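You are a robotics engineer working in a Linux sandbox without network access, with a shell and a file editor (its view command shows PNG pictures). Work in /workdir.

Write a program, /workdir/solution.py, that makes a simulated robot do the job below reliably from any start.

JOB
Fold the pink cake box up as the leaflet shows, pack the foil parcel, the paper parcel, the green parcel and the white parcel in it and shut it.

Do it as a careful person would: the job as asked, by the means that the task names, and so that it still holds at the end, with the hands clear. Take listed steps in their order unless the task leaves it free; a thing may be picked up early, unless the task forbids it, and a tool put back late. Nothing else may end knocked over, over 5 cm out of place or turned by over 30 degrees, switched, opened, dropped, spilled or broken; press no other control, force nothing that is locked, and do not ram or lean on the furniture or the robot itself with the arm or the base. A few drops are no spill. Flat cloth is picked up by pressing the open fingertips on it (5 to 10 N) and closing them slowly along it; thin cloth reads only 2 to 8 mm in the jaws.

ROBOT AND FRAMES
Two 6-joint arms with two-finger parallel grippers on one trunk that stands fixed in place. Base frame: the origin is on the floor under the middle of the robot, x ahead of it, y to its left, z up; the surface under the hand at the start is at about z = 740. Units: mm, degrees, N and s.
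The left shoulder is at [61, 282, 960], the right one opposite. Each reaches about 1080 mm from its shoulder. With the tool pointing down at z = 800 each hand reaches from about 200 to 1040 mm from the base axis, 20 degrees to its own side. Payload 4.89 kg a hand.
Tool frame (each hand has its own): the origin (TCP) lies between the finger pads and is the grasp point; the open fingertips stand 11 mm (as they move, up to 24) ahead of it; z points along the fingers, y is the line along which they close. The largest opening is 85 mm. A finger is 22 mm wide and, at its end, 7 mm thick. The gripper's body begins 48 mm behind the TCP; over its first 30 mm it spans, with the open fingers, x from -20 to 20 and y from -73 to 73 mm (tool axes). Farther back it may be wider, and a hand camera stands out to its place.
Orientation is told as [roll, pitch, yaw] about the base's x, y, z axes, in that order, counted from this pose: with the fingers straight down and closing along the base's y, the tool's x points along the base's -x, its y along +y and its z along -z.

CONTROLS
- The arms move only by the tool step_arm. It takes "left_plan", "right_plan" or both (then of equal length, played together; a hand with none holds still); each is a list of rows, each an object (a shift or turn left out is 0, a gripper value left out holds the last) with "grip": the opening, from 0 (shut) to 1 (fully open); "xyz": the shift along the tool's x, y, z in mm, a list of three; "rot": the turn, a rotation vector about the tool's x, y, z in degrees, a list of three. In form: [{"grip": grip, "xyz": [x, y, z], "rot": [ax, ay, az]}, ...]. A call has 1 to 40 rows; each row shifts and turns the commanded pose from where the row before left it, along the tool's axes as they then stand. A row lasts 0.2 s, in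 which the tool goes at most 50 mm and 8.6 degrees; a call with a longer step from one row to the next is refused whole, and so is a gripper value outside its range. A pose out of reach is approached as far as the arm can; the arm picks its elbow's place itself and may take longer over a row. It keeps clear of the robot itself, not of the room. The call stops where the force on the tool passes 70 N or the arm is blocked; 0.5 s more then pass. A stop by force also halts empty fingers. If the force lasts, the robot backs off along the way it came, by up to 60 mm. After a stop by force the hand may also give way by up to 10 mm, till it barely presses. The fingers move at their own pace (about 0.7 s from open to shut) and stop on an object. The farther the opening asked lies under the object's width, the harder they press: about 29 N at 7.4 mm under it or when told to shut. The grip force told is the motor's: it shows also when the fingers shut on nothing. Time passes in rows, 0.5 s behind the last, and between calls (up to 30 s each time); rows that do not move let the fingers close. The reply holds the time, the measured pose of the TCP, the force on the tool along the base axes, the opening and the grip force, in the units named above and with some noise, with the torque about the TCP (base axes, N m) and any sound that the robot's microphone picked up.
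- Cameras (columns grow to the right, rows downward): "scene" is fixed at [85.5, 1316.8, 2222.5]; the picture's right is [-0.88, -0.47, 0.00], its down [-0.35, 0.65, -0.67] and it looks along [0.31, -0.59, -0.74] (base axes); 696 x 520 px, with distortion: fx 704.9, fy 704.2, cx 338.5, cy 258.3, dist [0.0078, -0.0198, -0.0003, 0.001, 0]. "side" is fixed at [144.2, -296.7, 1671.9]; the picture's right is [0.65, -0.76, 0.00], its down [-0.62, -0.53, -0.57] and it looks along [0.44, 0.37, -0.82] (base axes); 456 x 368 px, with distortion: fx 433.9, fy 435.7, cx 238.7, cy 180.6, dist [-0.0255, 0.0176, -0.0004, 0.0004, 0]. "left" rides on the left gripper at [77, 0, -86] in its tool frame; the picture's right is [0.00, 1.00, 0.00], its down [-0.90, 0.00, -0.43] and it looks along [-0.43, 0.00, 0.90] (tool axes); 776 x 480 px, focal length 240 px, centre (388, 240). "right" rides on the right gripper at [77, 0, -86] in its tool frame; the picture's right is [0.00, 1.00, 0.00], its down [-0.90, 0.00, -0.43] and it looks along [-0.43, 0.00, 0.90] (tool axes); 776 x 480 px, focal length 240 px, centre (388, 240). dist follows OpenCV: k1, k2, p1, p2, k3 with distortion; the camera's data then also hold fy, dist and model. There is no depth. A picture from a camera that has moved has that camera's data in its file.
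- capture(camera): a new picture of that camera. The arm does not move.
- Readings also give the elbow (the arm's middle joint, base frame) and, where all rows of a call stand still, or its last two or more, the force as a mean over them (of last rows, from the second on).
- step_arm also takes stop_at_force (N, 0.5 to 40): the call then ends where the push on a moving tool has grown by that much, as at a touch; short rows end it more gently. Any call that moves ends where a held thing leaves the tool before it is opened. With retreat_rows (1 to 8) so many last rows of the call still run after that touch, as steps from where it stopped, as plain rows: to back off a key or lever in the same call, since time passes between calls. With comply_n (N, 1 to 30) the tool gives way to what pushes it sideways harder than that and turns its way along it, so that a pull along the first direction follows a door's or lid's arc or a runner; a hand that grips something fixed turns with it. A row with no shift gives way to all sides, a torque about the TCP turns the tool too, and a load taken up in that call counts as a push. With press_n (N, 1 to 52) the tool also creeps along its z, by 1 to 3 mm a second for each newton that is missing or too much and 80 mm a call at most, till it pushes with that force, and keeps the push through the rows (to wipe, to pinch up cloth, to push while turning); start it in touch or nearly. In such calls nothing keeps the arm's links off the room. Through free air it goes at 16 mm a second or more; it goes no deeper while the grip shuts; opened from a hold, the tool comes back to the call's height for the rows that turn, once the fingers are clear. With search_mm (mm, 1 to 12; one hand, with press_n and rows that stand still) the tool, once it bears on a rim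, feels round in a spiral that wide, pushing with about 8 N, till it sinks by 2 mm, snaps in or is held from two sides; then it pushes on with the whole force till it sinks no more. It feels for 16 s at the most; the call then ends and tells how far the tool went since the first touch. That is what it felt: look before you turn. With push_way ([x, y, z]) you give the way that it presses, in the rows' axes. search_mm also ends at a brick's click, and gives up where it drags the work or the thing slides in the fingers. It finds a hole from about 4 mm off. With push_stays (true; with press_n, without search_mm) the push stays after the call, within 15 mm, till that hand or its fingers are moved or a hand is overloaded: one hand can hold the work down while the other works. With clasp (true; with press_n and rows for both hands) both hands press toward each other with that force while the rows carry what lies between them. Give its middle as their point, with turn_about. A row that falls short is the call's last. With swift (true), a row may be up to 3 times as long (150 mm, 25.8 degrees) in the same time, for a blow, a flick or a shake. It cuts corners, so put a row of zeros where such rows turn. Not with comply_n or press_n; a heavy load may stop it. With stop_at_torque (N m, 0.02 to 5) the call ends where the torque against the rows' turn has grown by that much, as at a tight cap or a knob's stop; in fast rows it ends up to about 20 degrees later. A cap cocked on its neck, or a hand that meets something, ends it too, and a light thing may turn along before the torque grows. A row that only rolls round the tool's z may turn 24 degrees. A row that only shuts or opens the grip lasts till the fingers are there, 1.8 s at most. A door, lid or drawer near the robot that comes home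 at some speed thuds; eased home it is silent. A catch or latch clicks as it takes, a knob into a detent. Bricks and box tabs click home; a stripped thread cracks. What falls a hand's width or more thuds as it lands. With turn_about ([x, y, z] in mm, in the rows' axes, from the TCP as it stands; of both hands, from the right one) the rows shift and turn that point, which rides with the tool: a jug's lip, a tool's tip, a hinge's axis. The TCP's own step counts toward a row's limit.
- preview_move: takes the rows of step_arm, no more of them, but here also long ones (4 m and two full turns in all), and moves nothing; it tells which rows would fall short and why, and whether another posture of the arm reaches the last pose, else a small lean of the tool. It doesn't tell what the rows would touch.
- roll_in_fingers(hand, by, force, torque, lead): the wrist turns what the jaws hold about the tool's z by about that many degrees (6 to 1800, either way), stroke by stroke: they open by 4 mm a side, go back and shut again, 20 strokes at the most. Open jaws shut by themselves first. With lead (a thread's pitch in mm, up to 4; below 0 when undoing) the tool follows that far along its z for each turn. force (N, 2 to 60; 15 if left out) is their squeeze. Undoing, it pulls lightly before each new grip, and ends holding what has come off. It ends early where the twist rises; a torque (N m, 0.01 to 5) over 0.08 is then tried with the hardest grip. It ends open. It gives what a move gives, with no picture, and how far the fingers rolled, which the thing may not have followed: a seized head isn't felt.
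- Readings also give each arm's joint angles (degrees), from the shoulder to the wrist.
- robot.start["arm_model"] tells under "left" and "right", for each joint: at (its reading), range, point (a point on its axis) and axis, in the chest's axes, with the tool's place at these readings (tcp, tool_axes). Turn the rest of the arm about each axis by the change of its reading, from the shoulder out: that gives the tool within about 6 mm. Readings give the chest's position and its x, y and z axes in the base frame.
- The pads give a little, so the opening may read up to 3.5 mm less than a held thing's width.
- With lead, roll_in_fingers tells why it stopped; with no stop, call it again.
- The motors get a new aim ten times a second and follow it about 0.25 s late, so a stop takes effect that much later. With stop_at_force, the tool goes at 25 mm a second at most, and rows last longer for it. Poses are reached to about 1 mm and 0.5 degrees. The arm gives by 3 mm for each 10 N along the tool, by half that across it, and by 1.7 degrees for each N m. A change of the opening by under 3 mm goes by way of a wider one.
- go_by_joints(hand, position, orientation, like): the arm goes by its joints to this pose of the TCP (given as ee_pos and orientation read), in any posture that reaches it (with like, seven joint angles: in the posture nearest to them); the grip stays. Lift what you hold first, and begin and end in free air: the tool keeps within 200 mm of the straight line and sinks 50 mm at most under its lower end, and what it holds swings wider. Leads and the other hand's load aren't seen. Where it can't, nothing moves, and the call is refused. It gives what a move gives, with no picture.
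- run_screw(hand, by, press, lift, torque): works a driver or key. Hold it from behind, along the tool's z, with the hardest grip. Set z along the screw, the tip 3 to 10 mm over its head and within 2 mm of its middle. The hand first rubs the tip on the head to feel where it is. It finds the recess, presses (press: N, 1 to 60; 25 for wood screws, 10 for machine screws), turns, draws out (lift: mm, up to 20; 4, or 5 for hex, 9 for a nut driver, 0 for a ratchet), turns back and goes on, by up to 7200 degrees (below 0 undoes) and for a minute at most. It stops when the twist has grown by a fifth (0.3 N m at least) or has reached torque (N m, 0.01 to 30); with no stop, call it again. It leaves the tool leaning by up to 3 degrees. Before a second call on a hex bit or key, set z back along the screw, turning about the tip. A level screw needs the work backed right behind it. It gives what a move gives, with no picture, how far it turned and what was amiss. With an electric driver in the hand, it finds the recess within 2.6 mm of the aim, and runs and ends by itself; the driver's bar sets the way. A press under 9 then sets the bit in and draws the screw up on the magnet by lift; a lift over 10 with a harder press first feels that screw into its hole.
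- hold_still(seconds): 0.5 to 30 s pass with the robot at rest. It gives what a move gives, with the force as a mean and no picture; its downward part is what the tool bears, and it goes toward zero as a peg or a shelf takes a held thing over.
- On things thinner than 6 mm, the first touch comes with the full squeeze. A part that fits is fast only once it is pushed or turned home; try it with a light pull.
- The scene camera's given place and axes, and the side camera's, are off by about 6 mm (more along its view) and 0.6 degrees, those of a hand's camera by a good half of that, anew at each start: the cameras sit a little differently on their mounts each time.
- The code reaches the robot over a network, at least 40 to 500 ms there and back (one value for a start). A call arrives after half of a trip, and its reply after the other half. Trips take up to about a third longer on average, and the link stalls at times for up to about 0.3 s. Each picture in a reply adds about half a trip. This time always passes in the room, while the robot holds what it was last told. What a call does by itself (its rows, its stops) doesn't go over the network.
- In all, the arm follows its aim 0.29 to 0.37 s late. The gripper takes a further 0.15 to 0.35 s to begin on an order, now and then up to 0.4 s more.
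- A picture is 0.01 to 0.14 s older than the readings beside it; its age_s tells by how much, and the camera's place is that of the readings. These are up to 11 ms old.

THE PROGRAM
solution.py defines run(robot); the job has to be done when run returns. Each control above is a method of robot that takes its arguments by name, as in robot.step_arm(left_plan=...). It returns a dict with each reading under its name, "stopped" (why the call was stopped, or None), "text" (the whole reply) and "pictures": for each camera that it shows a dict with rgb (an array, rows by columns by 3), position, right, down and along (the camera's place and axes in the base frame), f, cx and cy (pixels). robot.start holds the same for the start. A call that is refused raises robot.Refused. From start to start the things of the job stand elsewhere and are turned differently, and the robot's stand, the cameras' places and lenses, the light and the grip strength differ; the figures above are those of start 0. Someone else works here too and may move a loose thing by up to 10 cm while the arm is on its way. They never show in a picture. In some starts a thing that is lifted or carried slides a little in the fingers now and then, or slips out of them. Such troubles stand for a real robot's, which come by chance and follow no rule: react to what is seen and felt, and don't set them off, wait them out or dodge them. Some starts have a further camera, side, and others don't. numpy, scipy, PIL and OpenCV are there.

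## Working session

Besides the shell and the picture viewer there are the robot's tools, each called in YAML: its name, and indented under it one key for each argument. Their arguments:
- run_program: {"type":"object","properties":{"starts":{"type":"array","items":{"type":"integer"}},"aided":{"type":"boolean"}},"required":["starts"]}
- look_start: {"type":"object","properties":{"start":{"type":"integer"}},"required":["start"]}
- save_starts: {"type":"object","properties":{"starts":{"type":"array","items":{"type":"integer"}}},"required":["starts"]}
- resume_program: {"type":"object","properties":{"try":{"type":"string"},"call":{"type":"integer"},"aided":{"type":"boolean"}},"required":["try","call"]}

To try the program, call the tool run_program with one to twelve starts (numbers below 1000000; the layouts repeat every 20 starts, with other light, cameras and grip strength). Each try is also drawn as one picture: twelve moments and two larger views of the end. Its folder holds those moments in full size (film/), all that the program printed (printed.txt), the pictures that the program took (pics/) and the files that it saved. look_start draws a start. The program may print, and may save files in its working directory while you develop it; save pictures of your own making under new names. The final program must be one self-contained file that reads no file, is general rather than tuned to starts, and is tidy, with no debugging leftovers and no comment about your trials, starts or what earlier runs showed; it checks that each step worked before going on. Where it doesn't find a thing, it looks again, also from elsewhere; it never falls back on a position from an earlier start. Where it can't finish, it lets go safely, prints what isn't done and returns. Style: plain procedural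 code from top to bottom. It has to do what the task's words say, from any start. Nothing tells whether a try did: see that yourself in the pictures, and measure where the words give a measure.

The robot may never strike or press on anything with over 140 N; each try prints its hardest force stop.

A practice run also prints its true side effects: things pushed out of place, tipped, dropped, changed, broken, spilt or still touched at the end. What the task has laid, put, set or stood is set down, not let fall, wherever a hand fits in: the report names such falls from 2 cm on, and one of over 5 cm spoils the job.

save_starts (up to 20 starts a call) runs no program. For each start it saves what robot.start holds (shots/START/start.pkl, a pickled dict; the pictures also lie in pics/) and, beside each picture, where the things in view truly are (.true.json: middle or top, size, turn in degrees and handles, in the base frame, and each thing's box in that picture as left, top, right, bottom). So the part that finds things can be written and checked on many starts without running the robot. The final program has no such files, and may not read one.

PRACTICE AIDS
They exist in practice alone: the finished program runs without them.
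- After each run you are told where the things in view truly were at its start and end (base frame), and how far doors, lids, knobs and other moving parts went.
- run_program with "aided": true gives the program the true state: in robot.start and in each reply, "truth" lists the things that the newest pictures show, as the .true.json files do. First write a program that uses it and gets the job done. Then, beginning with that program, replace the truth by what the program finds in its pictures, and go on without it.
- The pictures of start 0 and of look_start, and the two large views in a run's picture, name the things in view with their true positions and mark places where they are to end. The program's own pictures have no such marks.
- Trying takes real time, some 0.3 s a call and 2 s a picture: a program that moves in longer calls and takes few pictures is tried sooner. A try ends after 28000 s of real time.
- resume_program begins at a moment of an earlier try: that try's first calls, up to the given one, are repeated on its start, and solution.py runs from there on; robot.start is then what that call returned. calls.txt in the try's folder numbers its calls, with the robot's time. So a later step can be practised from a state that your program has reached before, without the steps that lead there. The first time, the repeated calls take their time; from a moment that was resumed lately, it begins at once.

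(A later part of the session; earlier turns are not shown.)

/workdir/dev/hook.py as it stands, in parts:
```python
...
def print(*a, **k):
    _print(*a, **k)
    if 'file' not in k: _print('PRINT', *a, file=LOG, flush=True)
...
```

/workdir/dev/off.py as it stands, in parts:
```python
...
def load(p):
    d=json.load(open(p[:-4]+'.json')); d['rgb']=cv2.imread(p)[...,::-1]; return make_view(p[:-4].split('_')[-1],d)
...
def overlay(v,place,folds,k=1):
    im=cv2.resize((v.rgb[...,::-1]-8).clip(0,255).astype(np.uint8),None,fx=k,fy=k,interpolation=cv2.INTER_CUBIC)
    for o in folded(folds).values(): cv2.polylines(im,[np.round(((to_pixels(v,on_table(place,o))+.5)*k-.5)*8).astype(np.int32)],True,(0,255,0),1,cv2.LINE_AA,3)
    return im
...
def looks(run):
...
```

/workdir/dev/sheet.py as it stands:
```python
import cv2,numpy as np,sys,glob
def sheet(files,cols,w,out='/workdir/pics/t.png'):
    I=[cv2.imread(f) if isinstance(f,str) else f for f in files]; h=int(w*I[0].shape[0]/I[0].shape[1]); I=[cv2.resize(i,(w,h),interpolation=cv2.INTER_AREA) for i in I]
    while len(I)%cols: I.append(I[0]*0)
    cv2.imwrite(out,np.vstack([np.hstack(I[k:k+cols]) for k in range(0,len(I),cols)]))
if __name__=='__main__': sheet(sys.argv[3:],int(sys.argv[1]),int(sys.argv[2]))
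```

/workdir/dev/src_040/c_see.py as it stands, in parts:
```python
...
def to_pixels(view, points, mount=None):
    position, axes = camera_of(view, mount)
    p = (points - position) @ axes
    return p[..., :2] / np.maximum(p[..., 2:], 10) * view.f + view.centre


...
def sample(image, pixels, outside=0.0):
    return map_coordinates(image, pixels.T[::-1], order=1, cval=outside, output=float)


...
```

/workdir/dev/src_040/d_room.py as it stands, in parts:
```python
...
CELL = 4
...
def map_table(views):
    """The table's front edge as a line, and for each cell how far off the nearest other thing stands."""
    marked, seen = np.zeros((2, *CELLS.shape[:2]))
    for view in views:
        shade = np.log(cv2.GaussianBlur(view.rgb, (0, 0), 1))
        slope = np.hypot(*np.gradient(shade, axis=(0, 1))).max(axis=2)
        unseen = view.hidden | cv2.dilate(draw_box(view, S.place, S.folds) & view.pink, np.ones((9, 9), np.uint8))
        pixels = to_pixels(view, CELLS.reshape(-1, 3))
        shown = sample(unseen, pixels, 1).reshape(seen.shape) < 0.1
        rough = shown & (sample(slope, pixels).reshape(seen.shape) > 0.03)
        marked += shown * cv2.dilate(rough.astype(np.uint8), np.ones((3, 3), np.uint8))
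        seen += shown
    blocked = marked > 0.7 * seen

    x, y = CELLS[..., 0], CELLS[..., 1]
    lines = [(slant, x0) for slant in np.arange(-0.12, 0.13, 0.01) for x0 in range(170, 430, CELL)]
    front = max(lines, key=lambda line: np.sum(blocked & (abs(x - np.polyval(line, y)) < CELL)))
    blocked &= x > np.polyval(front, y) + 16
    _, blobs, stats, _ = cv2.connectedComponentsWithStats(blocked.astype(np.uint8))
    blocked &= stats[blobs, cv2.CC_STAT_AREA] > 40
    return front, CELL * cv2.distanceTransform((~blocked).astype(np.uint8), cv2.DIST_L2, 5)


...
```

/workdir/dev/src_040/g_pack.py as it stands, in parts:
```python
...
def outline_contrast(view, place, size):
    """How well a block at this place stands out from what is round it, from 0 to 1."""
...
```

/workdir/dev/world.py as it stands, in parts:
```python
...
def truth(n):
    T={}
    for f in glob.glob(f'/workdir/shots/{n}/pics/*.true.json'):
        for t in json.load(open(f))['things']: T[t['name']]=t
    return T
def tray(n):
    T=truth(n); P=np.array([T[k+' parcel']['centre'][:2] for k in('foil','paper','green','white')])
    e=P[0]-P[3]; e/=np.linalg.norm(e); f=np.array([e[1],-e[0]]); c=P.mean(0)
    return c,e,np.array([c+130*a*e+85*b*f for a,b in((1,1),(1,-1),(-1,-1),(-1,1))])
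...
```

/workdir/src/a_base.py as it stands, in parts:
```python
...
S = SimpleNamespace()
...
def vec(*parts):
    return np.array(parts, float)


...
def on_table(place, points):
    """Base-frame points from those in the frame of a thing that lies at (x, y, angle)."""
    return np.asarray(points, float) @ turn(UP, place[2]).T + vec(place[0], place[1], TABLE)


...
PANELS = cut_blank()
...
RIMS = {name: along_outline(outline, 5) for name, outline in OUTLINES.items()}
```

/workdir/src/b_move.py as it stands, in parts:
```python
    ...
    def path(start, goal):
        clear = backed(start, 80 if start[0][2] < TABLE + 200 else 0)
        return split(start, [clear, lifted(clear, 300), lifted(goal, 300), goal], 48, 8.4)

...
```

```bash
cd /workdir && head -30 runs/041_start12/log.txt | cut -c1-260; echo ------; head -30 runs/041_start17/log.txt | cut -c1-260; echo -----; head -70 runs/041_start13/log.txt | cut -c1-220; cat dev/world.py
```

```text
BEGIN 18:05:54
1 l[439 659 349] F[0 0 0] f[ 760 -190   14]54 g[ 657 -120   14]52 p[ 708 -155   14]53 w[606 -85  14]51 box[512 260 741 -31]
11 == survey [512.6 260.5 -30.6] err[0.9 0.5 0.1]  share0.88 cpu2.1 
#1 call 11 t54 s28 slide the blank away from the table edge 2mm0.2 1mm0.2
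#2 call 11 t54 s28 lift the front wall 2mm0.2 1mm0.2
  act
12 l[ 49 -56  16] F[ 0  0 -1] 
13 l[ 45 -55   8] F[1 0 1] TOUCH 
14 l[ 46 -55   6] F[-3 -5 32] 
15 r[ -61 -154  160] F[-1 -1  0] right hand out of reach, approached as far as the arm can: row 10 (row 10: the arm would meet the other arm; short by 12.0 mm and 1.0 degrees) 
PRINT While trying to lift the front wall: the right hand was stopped: out of reach
16 l[ 83 -25  62] F[ 0 -1  0] box[514 260 741 -31]
17 l[ 82 -25  62] F[0 1 0] right hand out of reach, approached as far as the arm can: row 1 (row 1: the arm would meet the other arm; short by 26.0 mm and 0.0 degrees) 
18 r[ -61 -154  176] F[-1  1  0] right hand out of reach, approached as far as the arm can: row 1 (row 1: the arm would meet the other arm; short by 33.0 mm and 0.0 degrees) 
18 == look [512.6 260.5 -30.6]  share0.88 cpu0.0 
PRINT Not done, nor what follows it: lift the front wall: the right hand was stopped: out of reach
19 l[ 87 -21  70] F[-1 -1  0] left hand out of reach, approached as far as the arm can: row 1 (row 1: the arm would meet the other arm; short by 31.0 mm and 0.0 degrees) right hand out of reach, approached as far as the arm can: row 1 (row 1: the arm would mee
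end t107 BW=0 FLAP=-0 FW=0 LBE=0 LFE=0 LIW=0 LOW=0 LWT=0 LW=0 LID=-0 RBE=0 RFE=0 RIW=-0 ROW=0 RWT=-0 RW=0
------
BEGIN 18:07:01
1 l[443 660 349] F[0 0 0] f[ 410 -280   14]-52 g[ 506 -201   14]-54 p[ 458 -241   14]-53 w[ 554 -162   14]-55 box[409 170 741 -17]
11 == survey [408.2 170.  -16.3] err[-0.5 -0.3  0.2]  share0.89 cpu2.0 
#1 call 11 t52 s31 slide the blank away from the table edge 2mm0.2 2mm0.3
#2 call 11 t52 s31 lift the front wall 2mm0.2 2mm0.3
  act
12 l[ 46 -56  17] F[ 0 -1 -1] 
13 l[ 46 -56   7] F[1 1 1] TOUCH 
14 l[ 46 -56   6] F[-4  0 27] 
15 r[-150  -54    8] F[ 0 -1 -1] 
16 r[-146  -54   -5] F[ 0 -1  0] 
PRINT While trying to lift the front wall: the table was not felt
17 l[ 82 -29  63] F[0 0 0] box[411 170 741 -16]
18 l[100 -13  96] F[0 0 0] right hand out of reach, approached as far as the arm can: row 5 (row 5: the arm would meet the other arm; short by 30.0 mm and 0.0 degrees) 
19 r[-148  -55  169] F[ 0 -1  0] right hand out of reach, approached as far as the arm can: row 1 (row 1: the arm would meet the other arm; short by 34.0 mm and 0.0 degrees) 
19 == look [408.2 170.  -16.3]  share0.89 cpu0.0 
PRINT Not done, nor what follows it: lift the front wall: the right hand was stopped: out of reach
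20 l[118   1 128] F[ 0  0 -1] right hand out of reach, approached as far as the arm can: row 1 (row 1: the arm would meet the other arm; short by 39.0 mm and 0.0 degrees) 
end t116 BW=0 FLAP=-0 FW=0 LBE=0 LFE=0 LOW=0 LWT=-0 LW=0 LID=-0 RBE=0 RFE=0 RIW=-0 ROW=0 RWT=-0 RW=0
-----
BEGIN 18:07:04
1 l[438 659 350] F[0 0 0] f[ 492 -184   16]84 g[ 616 -193   15]82 p[ 554 -188   16]83 w[ 678 -197   15]81 box[422 107 741 -34]
11 == survey [421.1 108.1 -34.2] err[-1.4  0.6  0.1]  share0.78 cpu2.2 
#1 call 11 t53 s33 slide the blank away from the table edge 2mm0.1 1mm0.3
#2 call 11 t53 s33 lift the front wall 2mm0.1 1mm0.3
  act
12 l[ 44 -57  19] F[0 0 0] 
13 l[ 45 -55   8] F[0 0 0] TOUCH 
14 l[ 46 -55   6] F[-5  2 30] 
15 r[-147  -54   10] F[0 0 0] 
16 r[-145  -55    0] F[0 0 0] TOUCH 
17 r[-144  -55    0] F[-1 -1  0] TOUCH 
18 r[-138  -55    0] F[-11  -1   2] 
19 r[-132  -55   23] F[-11   0   1] FW=22 box[424 106 741 -34]
20 r[-116  -55   47] F[-9 -1  8] FW=48
21 r[-55 -54  52] F[-2 -1  0] FW=110
23 r[-107  -54   72] F[0 0 0] FW=63
24 r[-127  -54   84] F[ 1 -1  0] 
25 r[  20 -243  108] F[0 0 0] 
26 l[ 81 -28  62] F[ 0 -1  0] 
31 == look [423.9 106.7 -34.2] err[-0.6  0.7  0.1] FW=64/63 share0.72 cpu0.4 
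#3 call 31 t214 s100 fold the front wall 2mm0.2 4mm0.3
  act
32 r[-87 -42  44] F[ 0 -1  0] 
33 r[-86 -41  34] F[1 0 8] w1.8 FW=89 box[408 119 741 -34]
34 r[-66  69  34] F[-2  2  8] w1.8 f[223 -37  16]82 g[345 -50  15]80 p[284 -44  16]81 w[407 -58  15]78 box[469 222 741 -25]
35 r[-41 -41  19] F[-2  3  5] w1.8 FW=147 LFE=-8 RFE=-8
37 r[-67 -39  35] F[-1 -1  3] w1.8 FW=90
38 r[-67 -39  38] F[ 1  0 -1] w41.8 
43 == look [468.9 222.9 -25.3] err[-1.1  0.9 -0.3] FW=90/89 share0.79 cpu0.5 
#4 call 43 t402 s160 move the box to where the hands can work on it 3mm0.1 4mm0.5
#5 call 43 t402 s160 lift the right wing 3mm0.1 4mm0.5
  act
44 l[213 -16  12] F[0 0 0] 
45 l[213 -15   4] F[0 0 1] TOUCH 
46 l[213 -15   3] F[-6  0 29] 
47 r[ 212 -174   26] F[-4 -7 28] 
48 r[ 213 -173   26] F[-2 -1  4] TOUCH 
49 r[ 213 -157   41] F[-1  0  0] 
50 r[ 213 -156   42] F[1 0 0] 
51 r[ 212 -194   56] F[ 0  0 -1] 
52 l[200   6  67] F[0 0 1] 
57 == look [469.2 222.3 -25.4] err[-1.   0.3 -0.2] RW=99/-0 share0.74 cpu0.5 
#6 call 57 t509 s207 fold the back wall 2mm0.3 16mm1.3
  act
58 l[-37   0  17] F[-1 -2  7] 
59 l[-37   0  17] F[0 0 1] TOUCH 
60 l[-35   2  16] F[ 0 -3 23] 
61 r[ 213 -190   57] F[1 0 0] FW=82
62 r[ 214 -180   33] F[ 0 -4 12] 
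63 r[ 215 -176   33] F[-1  1  3] TOUCH 
PRINT While trying to fold the back wall: the finger did not get under the wing
64 l[-56  28  71] F[ 0  0 -1] 
69 == look [469.8 222.5 -25.4] err[-0.7  0.5 -0. ] BW=-1/0 LID=1/-0 RW=99/-0 share0.71 cpu0.7 
  act
70 l[-36   0  16] F[0 0 0] 
71 l[-37   0   6] F[1 0 2] TOUCH 
72 l[-37   0   4] F[-3 -3 24] 
73 r[ 212 -189   62] F[0 0 0] 
74 r[ 212 -178   33] F[-1  0  4] 
75 r[ 213 -139   34] F[ 0  0 -1] box[471 222 741 -25]
76 r[108 -95 165] F[ 1  0 -1] 
77 r[ 67 -48  74] F[0 1 0] 
78 r[ 17 -48  42] F[1 1 0] 
80 r[126 -58  63] F[ 0 -1 -1] 
81 r[ 135 -214   80] F[ 0 -1  0] 
82 l[-58  26  71] F[-1 -1  0] 
87 == look [470.8 222.3 -25.5] err[-0.2 -0.2  0.1] BW=8/0 LID=-12/-0 LBE=-32/0 RBE=-32/0 RW=99/-0 share0.67 cpu1.0 
  act
88 l[-35   0  14] F[0 0 0] 
import json, glob, numpy as np
def truth(n):
    T={}
    for f in glob.glob(f'/workdir/shots/{n}/pics/*.true.json'):
        for t in json.load(open(f))['things']: T[t['name']]=t
    return T
def tray(n):
    T=truth(n); P=np.array([T[k+' parcel']['centre'][:2] for k in('foil','paper','green','white')])
    e=P[0]-P[3]; e/=np.linalg.norm(e); f=np.array([e[1],-e[0]]); c=P.mean(0)
    return c,e,np.array([c+130*a*e+85*b*f for a,b in((1,1),(1,-1),(-1,-1),(-1,1))])
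if __name__=='__main__':
    for n in range(20):
        c,e,K=tray(n); print(n,c.round(),round(np.degrees(np.arctan2(e[1],e[0]))),K[np.argsort(-K[:,1])[:2]].round().tolist(), [k for k in truth(n) if 'pink' not in k and 'parcel' not in k])
```

```bash
cd /workdir && cat > /tmp/ov.py <<'E'
import sys; sys.path.insert(0,'/workdir/dev')
exec(open('/workdir/dev/off.py').read())
import world
LAY={0:(616,230,-9),1:(466,247,55),2:(435,213,-25),3:(491,273,7),4:(575,193,-23),5:(451,199,-1),6:(550,264,16),7:(567,245,99),8:(494,174,2),9:(479,164,-30),10:(551,243,125),11:(482,299,-13),12:(512,260,-31),13:(422,107,-34),14:(470,261,-18),15:(450,220,-21),16:(555,188,102),17:(409,170,-16),18:(545,197,90),19:(557,260,-26)}
rim=np.vstack(list(RIMS.values()))
for n in range(20):
    K=world.tray(n)[2].astype(np.float32); P=on_table(LAY[n],rim)[:,:2]
    d=[cv2.pointPolygonTest(K,(float(x),float(y)),True) for x,y in P]
    print(n,round(-max(d)),end=' | ')
L=looks('041_start13')[0]; V=[load(f) for f in L['files']]; S.mount=L['mount']
sheet([overlay(v,L['place'],dict.fromkeys(PANELS,0.)) for v in V[:4]],2,776)
E
python3 /tmp/ov.py
```

```text
0 41 | 1 106 | 2 2 | 3 22 | 4 18 | 5 74 | 6 68 | 7 93 | 8 31 | 9 -3 | 10 35 | 11 71 | 12 6 | 13 -51 | 14 91 | 15 13 | 16 129 | 17 46 | 18 144 | 19 73 | 
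```

View /workdir/pics/t.png

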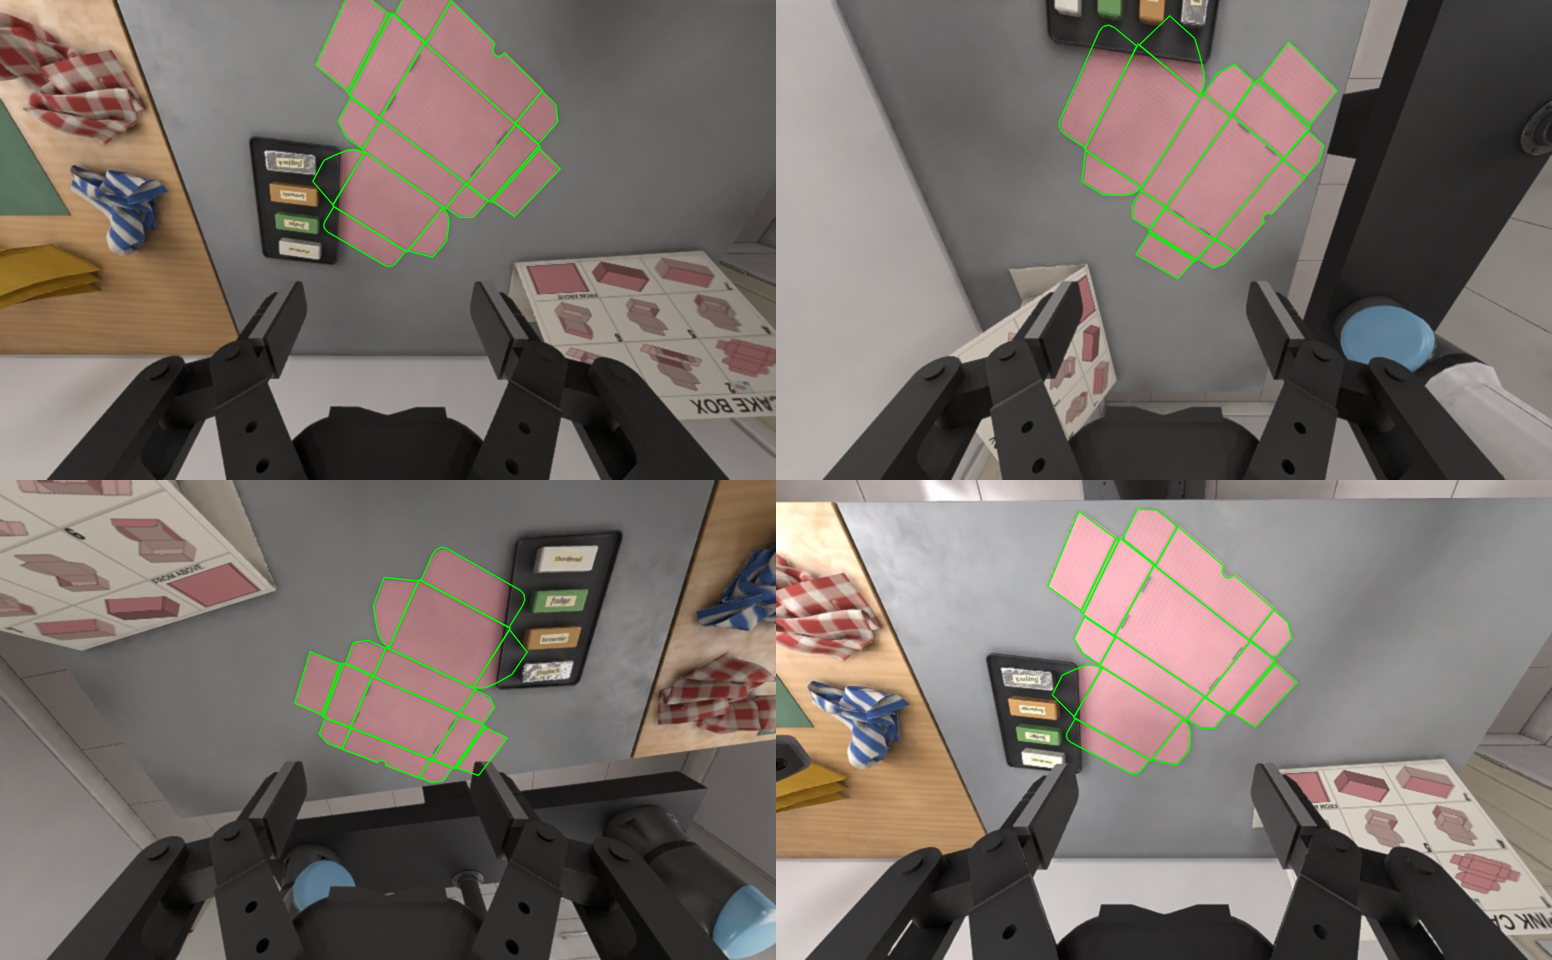

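```bash
cd /workdir && cat > /tmp/ed.py <<'E'
import sys; sys.path.insert(0,'/workdir/dev')
exec(open('/workdir/dev/off.py').read())
out=[]
for n in (17,12,5,13,0,8,10,18):
    L=looks(f'041_start{n}')[0]; V=[load(f) for f in L['files']]; S.mount=L['mount']; S.place=L['place']; S.folds=dict.fromkeys(PANELS,0.)
    front,room=map_table(V); print(n,front)
    tops=[]
    for v in V:
        px=to_pixels(v,CELLS.reshape(-1,3)).reshape(*CELLS.shape[:2],2).astype(np.float32)
        im=cv2.remap((v.rgb[...,::-1]-8).clip(0,255).astype(np.uint8)*(1-v.hidden[...,None]),px,None,cv2.INTER_LINEAR)
        cv2.line(im,(0,int((np.polyval(front,-400)-160)/4)),(299,int((np.polyval(front,796)-160)/4)),(0,255,0),1); tops.append(im[::-1,::-1])
    tops.append(cv2.cvtColor((room*4).clip(0,255).astype(np.uint8),cv2.COLOR_GRAY2BGR)[::-1,::-1])
    if n in (17,12,5,13): out+=tops
sheet(out,6,300)
E
python3 /tmp/ed.py
```

```text
17 (np.float64(-0.01000000000000005), 170)
12 (np.float64(-5.551115123125783e-17), 170)
5 (np.float64(-5.551115123125783e-17), 278)
13 (np.float64(-5.551115123125783e-17), 226)
0 (np.float64(-5.551115123125783e-17), 170)
8 (np.float64(-5.551115123125783e-17), 274)
10 (np.float64(-0.01000000000000005), 170)
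18 (np.float64(-5.551115123125783e-17), 274)
```

View /workdir/pics/t.png

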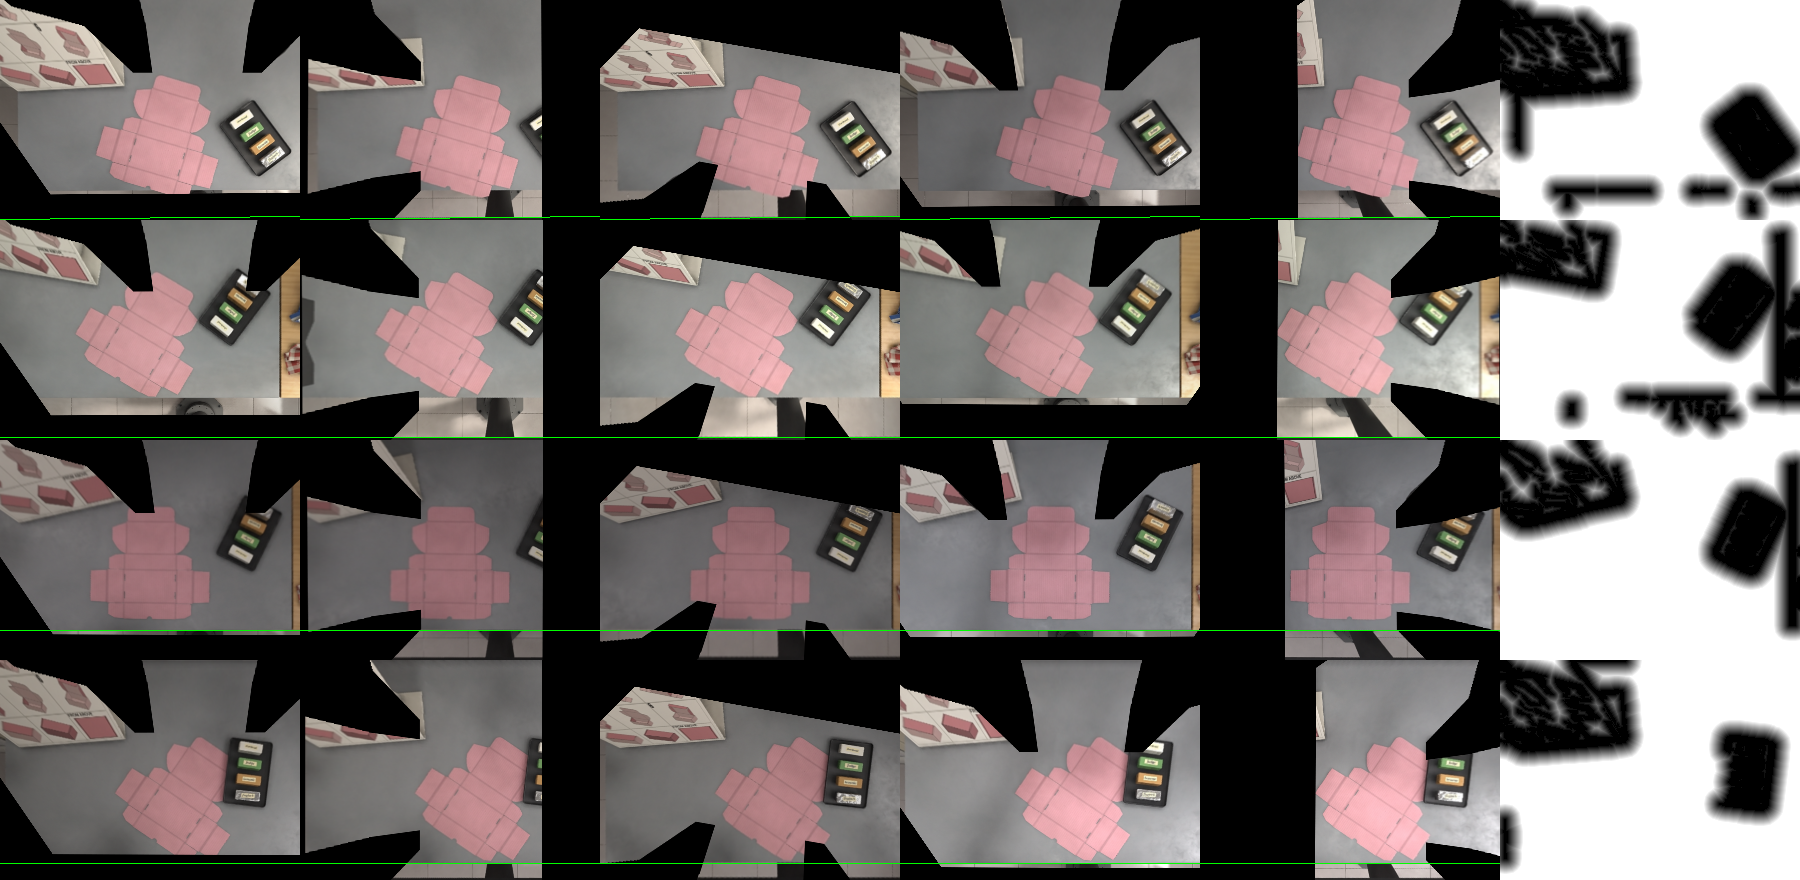

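```bash
cd /workdir && cat dev/ed.py && python3 - <<'E'
import sys; sys.path.insert(0,'/workdir/dev')
from ed import *
sub('/workdir/src/d_room.py',"key=lambda line: np.sum(blocked & (abs(x - np.polyval(line, y)) < CELL)))","key=lambda line: np.sum(marked[blocked & (abs(x - np.polyval(line, y)) < CELL)] - 1))")
E
cat > /tmp/ed.py <<'E'
import sys; sys.path.insert(0,'/workdir/dev')
exec(open('/workdir/dev/off.py').read())
out=[]
for r in ['041_start%d'%n for n in (17,12,5,13,0,8,10,18)]+['040_start18','040_start5']:
    L=looks(r)[0]; V=[load(f) for f in L['files']]; S.mount=L['mount']; S.place=L['place']; S.folds=dict.fromkeys(PANELS,0.)
    front,room=map_table(V)
    # covered share
    inner=np.vstack([0.85*(r_-r_.mean(0))+r_.mean(0) for n_,r_ in RIMS.items()])
    P=on_table(S.place,inner); pk=np.array([sample(v.pink,to_pixels(v,P)) for v in V]); hid=np.array([sample(v.hidden,to_pixels(v,P),1) for v in V])
    print(r,np.round(front,2),'covered',np.sum(((pk+hid)<0.5).sum(0)>np.maximum(1,0.7*(hid<.5).sum(0))), np.sum(np.all((pk<0.5)|(hid>.5),axis=0)))
E
python3 /tmp/ed.py; ls runs/039_start15 runs/039_start3/pics | head -40
```

```text
def sub(path, old, new):
    path = '/workdir/' + path
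    s = open(path).read(); assert s.count(old) == 1, (path, old[:60], s.count(old)); open(path, 'w').write(s.replace(old, new))
def between(path, a, b, new):
    path = '/workdir/' + path
    s = open(path).read(); i = s.index(a); j = s.index(b, i + 1) if b else len(s); open(path, 'w').write(s[:i] + new + s[j:])
041_start17 [ -0.01 170.  ] covered 0 0
041_start12 [ -0. 170.] covered 0 0
041_start5 [ -0. 278.] covered 0 0
041_start13 [ -0. 226.] covered 42 39
041_start0 [ -0. 170.] covered 0 0
041_start8 [ -0. 274.] covered 0 0
041_start10 [ -0.01 170.  ] covered 0 0
041_start18 [ -0. 274.] covered 0 0
040_start18 [ -0. 274.] covered 0 0
040_start5 [ -0. 278.] covered 0 0
runs/039_start15:
calls.txt
film
film.png
log.txt
pics
printed.txt
solution.py
truth.json

runs/039_start3/pics:
000_left.json
000_left.png
000_right.json
000_right.png
000_scene.json
000_scene.png
000_side.json
000_side.png
003_right.json
003_right.png
007_right.json
007_right.png
011_right.json
011_right.png
015_right.json
015_right.png
017_scene.json
017_scene.png
020_left.json
020_left.png
024_left.json
024_left.pngTraceback (most recent call last):
  File "<stdin>", line 3, in <module>
  File "/workdir/dev/ed.py", line 3, in sub
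    s = open(path).read(); assert s.count(old) == 1, (path, old[:60], s.count(old)); open(path, 'w').write(s.replace(old, new))
        ~~~~^^^^^^
FileNotFoundError: [Errno 2] No such file or directory: '/workdir//workdir/src/d_room.py'
```

```bash
cd /workdir && python3 - <<'E'
import sys; sys.path.insert(0,'/workdir/dev')
from ed import *
sub('src/d_room.py',"key=lambda line: np.sum(blocked & (abs(x - np.polyval(line, y)) < CELL)))","key=lambda line: np.sum(marked[blocked & (abs(x - np.polyval(line, y)) < CELL)] - 1))")
E
python3 /tmp/ed.py
```

```text
041_start17 [ -0.01 278.  ] covered 0 0
041_start12 [ -0. 326.] covered 0 0
041_start5 [ -0. 278.] covered 0 0
041_start13 [ -0. 226.] covered 42 39
041_start0 [ -0. 378.] covered 0 0
041_start8 [ -0. 274.] covered 0 0
041_start10 [ -0. 274.] covered 0 0
041_start18 [ -0. 278.] covered 0 0
040_start18 [ -0. 278.] covered 0 0
040_start5 [ -0. 278.] covered 0 0
```

```bash
cd /workdir && cat > /tmp/pp.py <<'E'
import sys; sys.path.insert(0,'/workdir/dev')
exec(open('/workdir/dev/off.py').read())
L=[l for l in looks('041_start5') if l['name']=='parcels']
print([(l['call'],l['args'][1]) for l in L])
ims=[]
for l in L:
    if l['call'] in (324,326,356,371,443,379):
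        im=cv2.imread(l['files'][0]); ims.append(cv2.resize(im[20:300,160:620],None,fx=1.4,fy=1.4,interpolation=cv2.INTER_CUBIC))
sheet(ims,3,644)
E
python3 /tmp/pp.py; tail -62 runs/041_start5/log.txt | cut -c1-160 | head -40
```

```text
[(305, 270), (307, 120), (322, 110), (324, 270), (326, 120), (341, 110), (352, 110), (354, 270), (356, 120), (371, 110), (373, 270), (375, 270), (377, 270), (379, 120), (394, 110), (396, 270), (398, 270), (400, 270), (402, 120), (404, 270), (406, 270), (413, 110), (424, 110), (426, 270), (428, 120), (443, 110), (445, 270), (447, 270), (449, 270), (451, 270), (453, 270), (460, 110), (462, 270), (464, 270), (466, 270), (468, 270), (470, 270), (477, 110), (479, 270), (481, 270), (483, 270), (485, 270), (487, 270), (494, 110)]
396    parcels white:[ 1.3 -0.9]0 c1.00 foil:[ 107.8 -400.3]51 c0.62
398    parcels white:[-0.2 -0.6]0 c0.99 foil:[ 137.  -341.1]50 c0.64
400    parcels foil:[-0.1  0.3]-0 c0.77 green:[ 0.1 -1.5]-1 c0.68 paper:[0.5 0.3]2 c0.70
401 r[ -4   2 123] F[0 1 0] 
402    parcels foil:[ 1.1 -0.8]0 c0.74 paper:[ 1.5 -3.3]1 c0.61
404    parcels white:[ 0.8 -0.8]-0 c0.99
406    parcels white:[ 1.9 -0.6]-0 c1.00 foil:[ 109.  -396.9]50 c0.65
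PRINT While trying to pack the green parcel: the green parcel was not found
411 == look [466.4 142.5  12.3] err[-0.1 -2.8  0.1] LID=-32/-34 RW=93/87 share0.96 cpu0.9 
413    parcels foil:[ 1.1 -0.1]-0 c0.86 paper:[1.5 1.1]0 c0.73 green:[ 0.3 -0.6]-0 c0.60
#23 call 413 t2316 s1384 make room in the box 8mm0.2 4mm0.5
  act
414 r[ -3 -32  36] F[1 0 1] 
415 r[ -1 -31   6] F[0 0 0] 
416 r[-3  3  7] F[0 1 0] g[ 1 33 12]-0
417 r[ -2   0 141] F[0 1 0] 
422 == look [466.7 142.7  12.3] err[ 0.1 -2.6  0.1] LID=-32/-34 RW=93/87 share0.95 cpu0.9 
424    parcels foil:[ 1.  -0.5]-0 c0.91 green:[0.7 0.7]-1 c0.69 paper:[1.5 1.2]1 c0.72
#24 call 424 t2350 s1415 pack the white parcel 8mm0.2 6mm0.6
  act
426    parcels white:[ 1.1 -1.3]-0 c1.00 foil:[ 106.7 -400.3]47 c0.62
427 r[  38 -321  123] F[0 0 0] 
428    parcels white:[-1.3 -1.9]0 c0.88 foil:[ 130.7 -353.3]49 c0.66
429 r[  38 -322   49] F[0 0 0] w51.0 
430 r[  39 -322   13] F[ 0 -1  1] w51.0 
431 r[  38 -322   11] F[0 0 1] w34.0 
432 r[  38 -323   47] F[0 0 0] w34.0 w[  43 -318   50]50
433 r[ -1 -20  21] F[ 0  0 -1] w34.0 w[  4 -20  24]1
434 r[ -1 -21   9] F[0 1 0] w34.0 TOUCH w[  5 -21  12]1
435 r[ -1 -22   9] F[-1  0  0] w40.3 
436 r[  1 -21 118] F[-1  0  0] w40.3 
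441 == look [466.8 142.3  12.3] err[ 0.2 -2.9  0.1] LID=-31/-34 RW=93/87 share0.96 cpu0.9 
443    parcels foil:[ 1.3 -0.7]-0 c0.91 green:[3.2 0.4]0 c0.73 paper:[1.4 1. ]1 c0.68
  act
445    parcels
447    parcels
449    parcels foil:[-0.1 -0.1]-1 c0.83 green:[0.  0.3]0 c0.72 paper:[0.3 0.9]1 c0.72
451    parcels
453    parcels
PRINT While trying to pack the white parcel: the white parcel was not found
```

View /workdir/pics/t.png

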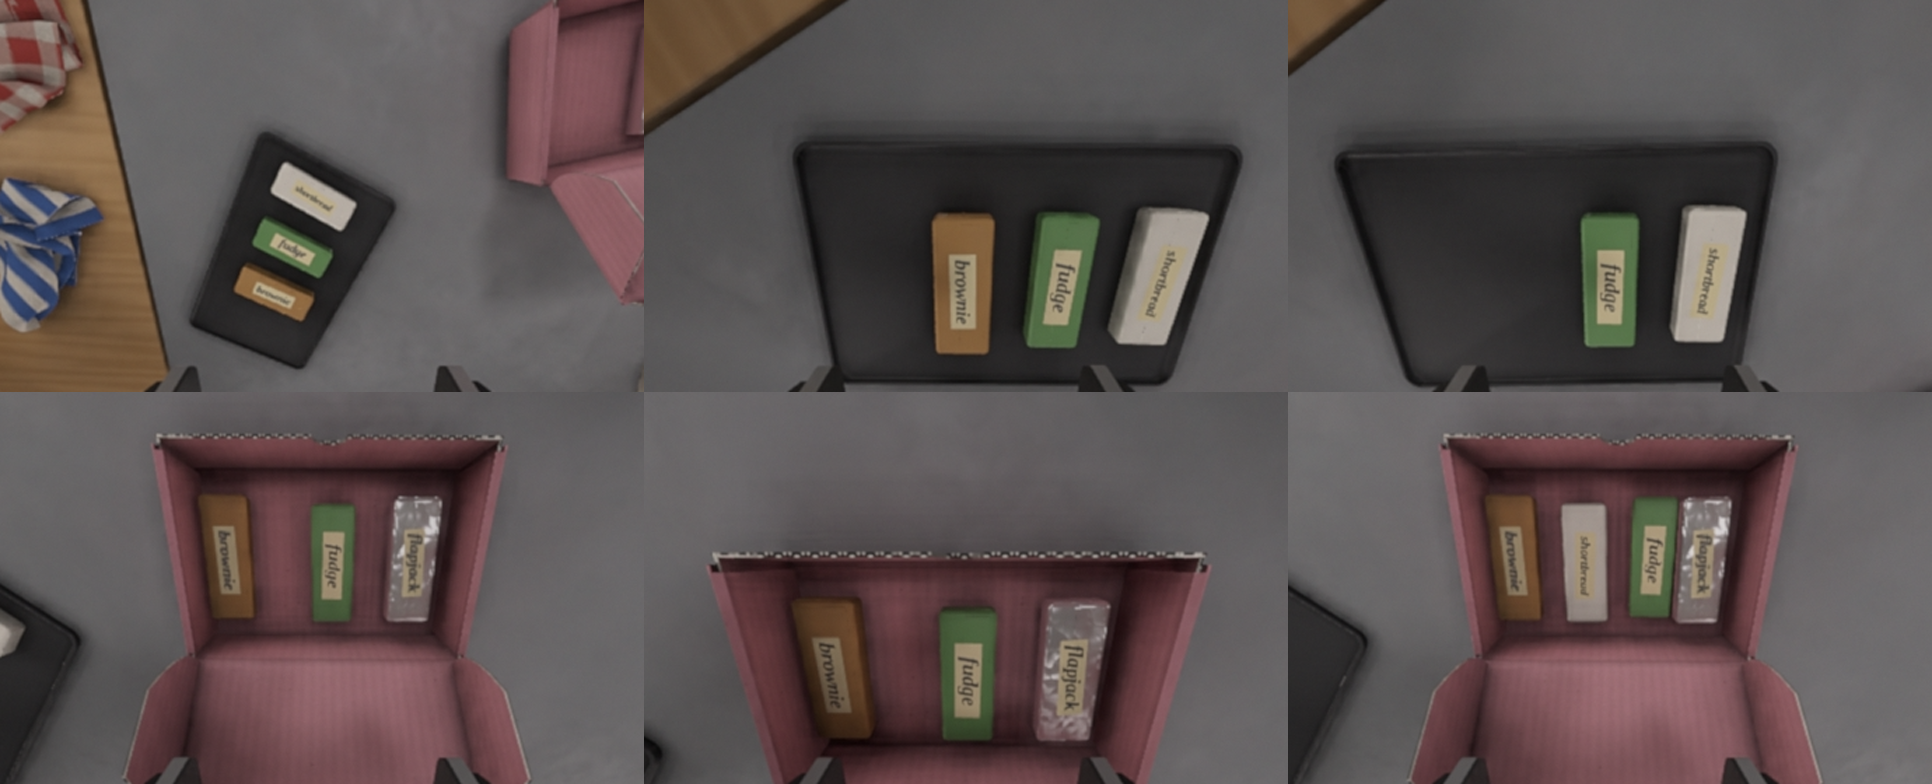

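```bash
cd /workdir && cat > /tmp/pf.py <<'E'
import sys; sys.path.insert(0,'/workdir/dev')
exec(open('/workdir/dev/off.py').read())
def feats(view,place,size=LYING):
    def colours(along, across):
        patch = np.array([(u, v * size[1], size[2] + 3) for u in along for v in np.linspace(-across, across, 11)])
        return np.array([sample(plane, to_pixels(view, on_table(place, patch))) for plane in view.shade])
    ends, label = colours([*range(-39, -29), *range(30, 40)], 0.27), colours(range(-20, 21), 0.2)
    L=np.median(label[:,label[1]>np.median(label[1])],axis=1); E=np.median(ends,axis=1); D=E-L
    return [L[1],L[0]-L[1],L[1]-L[2],L[1]-np.percentile(label[1],5),D[0]-D[1],D[1]-D[2],D[1],np.percentile(ends[1],10)-L[1],np.percentile(ends[1],90)-np.percentile(ends[1],10)]
F={}
def add(v,T,tag):
    for k in SEATS:
        t=T.get(k+' parcel')
        if not t: continue
        pl=vec(*t['centre'][:2],t['yaw']); px=to_pixels(v,on_table(pl,[(-50,0,24),(50,0,24),(0,20,24),(0,-20,24)]))
        if sample(v.hidden,px,1).max()>0 or np.linalg.norm(v.position-on_table(pl,(0,0,0)))>560: continue
        fit = minimize(lambda at: -outline_contrast(v, at, LYING), pl, method='Nelder-Mead', options={'initial_simplex': pl + 2 * np.r_[[np.zeros(3)], np.eye(3)], 'xatol': 0.2, 'fatol': 1})
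        F.setdefault((k,'box' if t['centre'][2]<753 and t['centre'][1]>20 and tag=='p' else 'tray'),[]).append(feats(v,fit.x)+[-fit.fun])
for n in (17,12,5,13,0,8,10,18):
    for l in looks(f'041_start{n}'):
        if l['name']=='survey' or l['name']=='parcels' and (l['args'][1]<200 or l['call']<370):
            S.mount=l['mount']
            for f in l['files']: add(load(f),l['T'],l['name'][0])
S.mount={'left':np.zeros(6),'right':np.zeros(6)}
import world
for n in range(20): add(load(f'/workdir/shots/{n}/pics/000_right.png'),world.truth(n),'s')
print('            Lg  Lrg Lgb text Drg Dgb Dg p10 spread contrast')
for k in sorted(F): A=np.array(F[k]); print(k,len(A)); print('   ',A.min(0)); print('   ',np.median(A,axis=0)); print('   ',A.max(0))
E
python3 /tmp/pf.py
```

```text
            Lg  Lrg Lgb text Drg Dgb Dg p10 spread contrast
('foil', 'box') 15
    [ 4.79  0.09  0.16  0.31 -0.04 -0.2  -0.47 -0.51  0.16  0.54]
    [ 4.99  0.1   0.17  0.38 -0.01 -0.16 -0.22 -0.28  0.22  0.86]
    [ 5.08  0.1   0.19  0.4   0.21 -0.15 -0.19 -0.26  0.53  0.92]
('foil', 'tray') 24
    [ 5.06 -0.03  0.04  0.21 -0.06 -0.18 -0.52 -0.57  0.08  0.72]
    [ 5.3   0.03  0.13  0.35 -0.03 -0.14 -0.2  -0.32  0.29  0.97]
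    [ 5.49  0.09  0.19  0.5   0.02 -0.05  0.19 -0.12  0.62  1.  ]
('green', 'box') 10
    [ 4.95  0.09  0.2   0.32 -0.34  0.16 -0.47 -1.04  0.11  0.55]
    [ 5.02  0.1   0.2   0.35 -0.32  0.18 -0.38 -0.44  0.14  0.65]
    [ 5.11  0.11  0.21  0.37 -0.3   0.22 -0.36 -0.42  0.77  0.75]
('green', 'tray') 39
    [ 5.02 -0.03  0.08  0.21 -0.34  0.18 -0.33 -1.22  0.01  0.52]
    [ 5.32  0.03  0.2   0.39 -0.31  0.22 -0.31 -0.33  0.04  0.92]
    [ 5.56  0.08  0.27  1.16 -0.25  0.28 -0.18 -0.22  1.09  0.99]
('paper', 'box') 11
    [ 4.58  0.12  0.01  0.11  0.06 -0.06 -0.5  -0.62  0.13  0.31]
    [ 4.8   0.14  0.2   0.39  0.21  0.19 -0.49 -0.59  0.19  0.7 ]
    [ 5.02  0.31  0.2   0.5   0.23  0.21 -0.1  -0.28  0.26  0.76]
('paper', 'tray') 30
    [ 4.95  0.01  0.13  0.21  0.16  0.2  -0.43 -0.45  0.01  0.66]
    [ 5.29  0.07  0.19  0.34  0.19  0.23 -0.38 -0.4   0.03  0.97]
    [ 5.53  0.12  0.26  0.52  0.24  0.25 -0.24 -0.25  0.13  1.  ]
('white', 'box') 4
    [ 5.01  0.1   0.18  0.29 -0.03 -0.14 -0.04 -0.1   0.11  0.86]
    [ 5.04  0.1   0.18  0.31 -0.03 -0.14 -0.03 -0.1   0.12  0.89]
    [ 5.08  0.1   0.19  0.31 -0.03 -0.13 -0.03 -0.09  0.13  0.91]
('white', 'tray') 45
    [ 5.08 -0.02  0.03  0.15 -0.03 -0.15 -0.02 -0.31  0.    0.71]
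    [ 5.3   0.06  0.17  0.37 -0.02 -0.12  0.01 -0.    0.02  0.98]
    [ 5.57  0.09  0.21  0.46 -0.   -0.03  0.04  0.02  0.32  1.  ]
```

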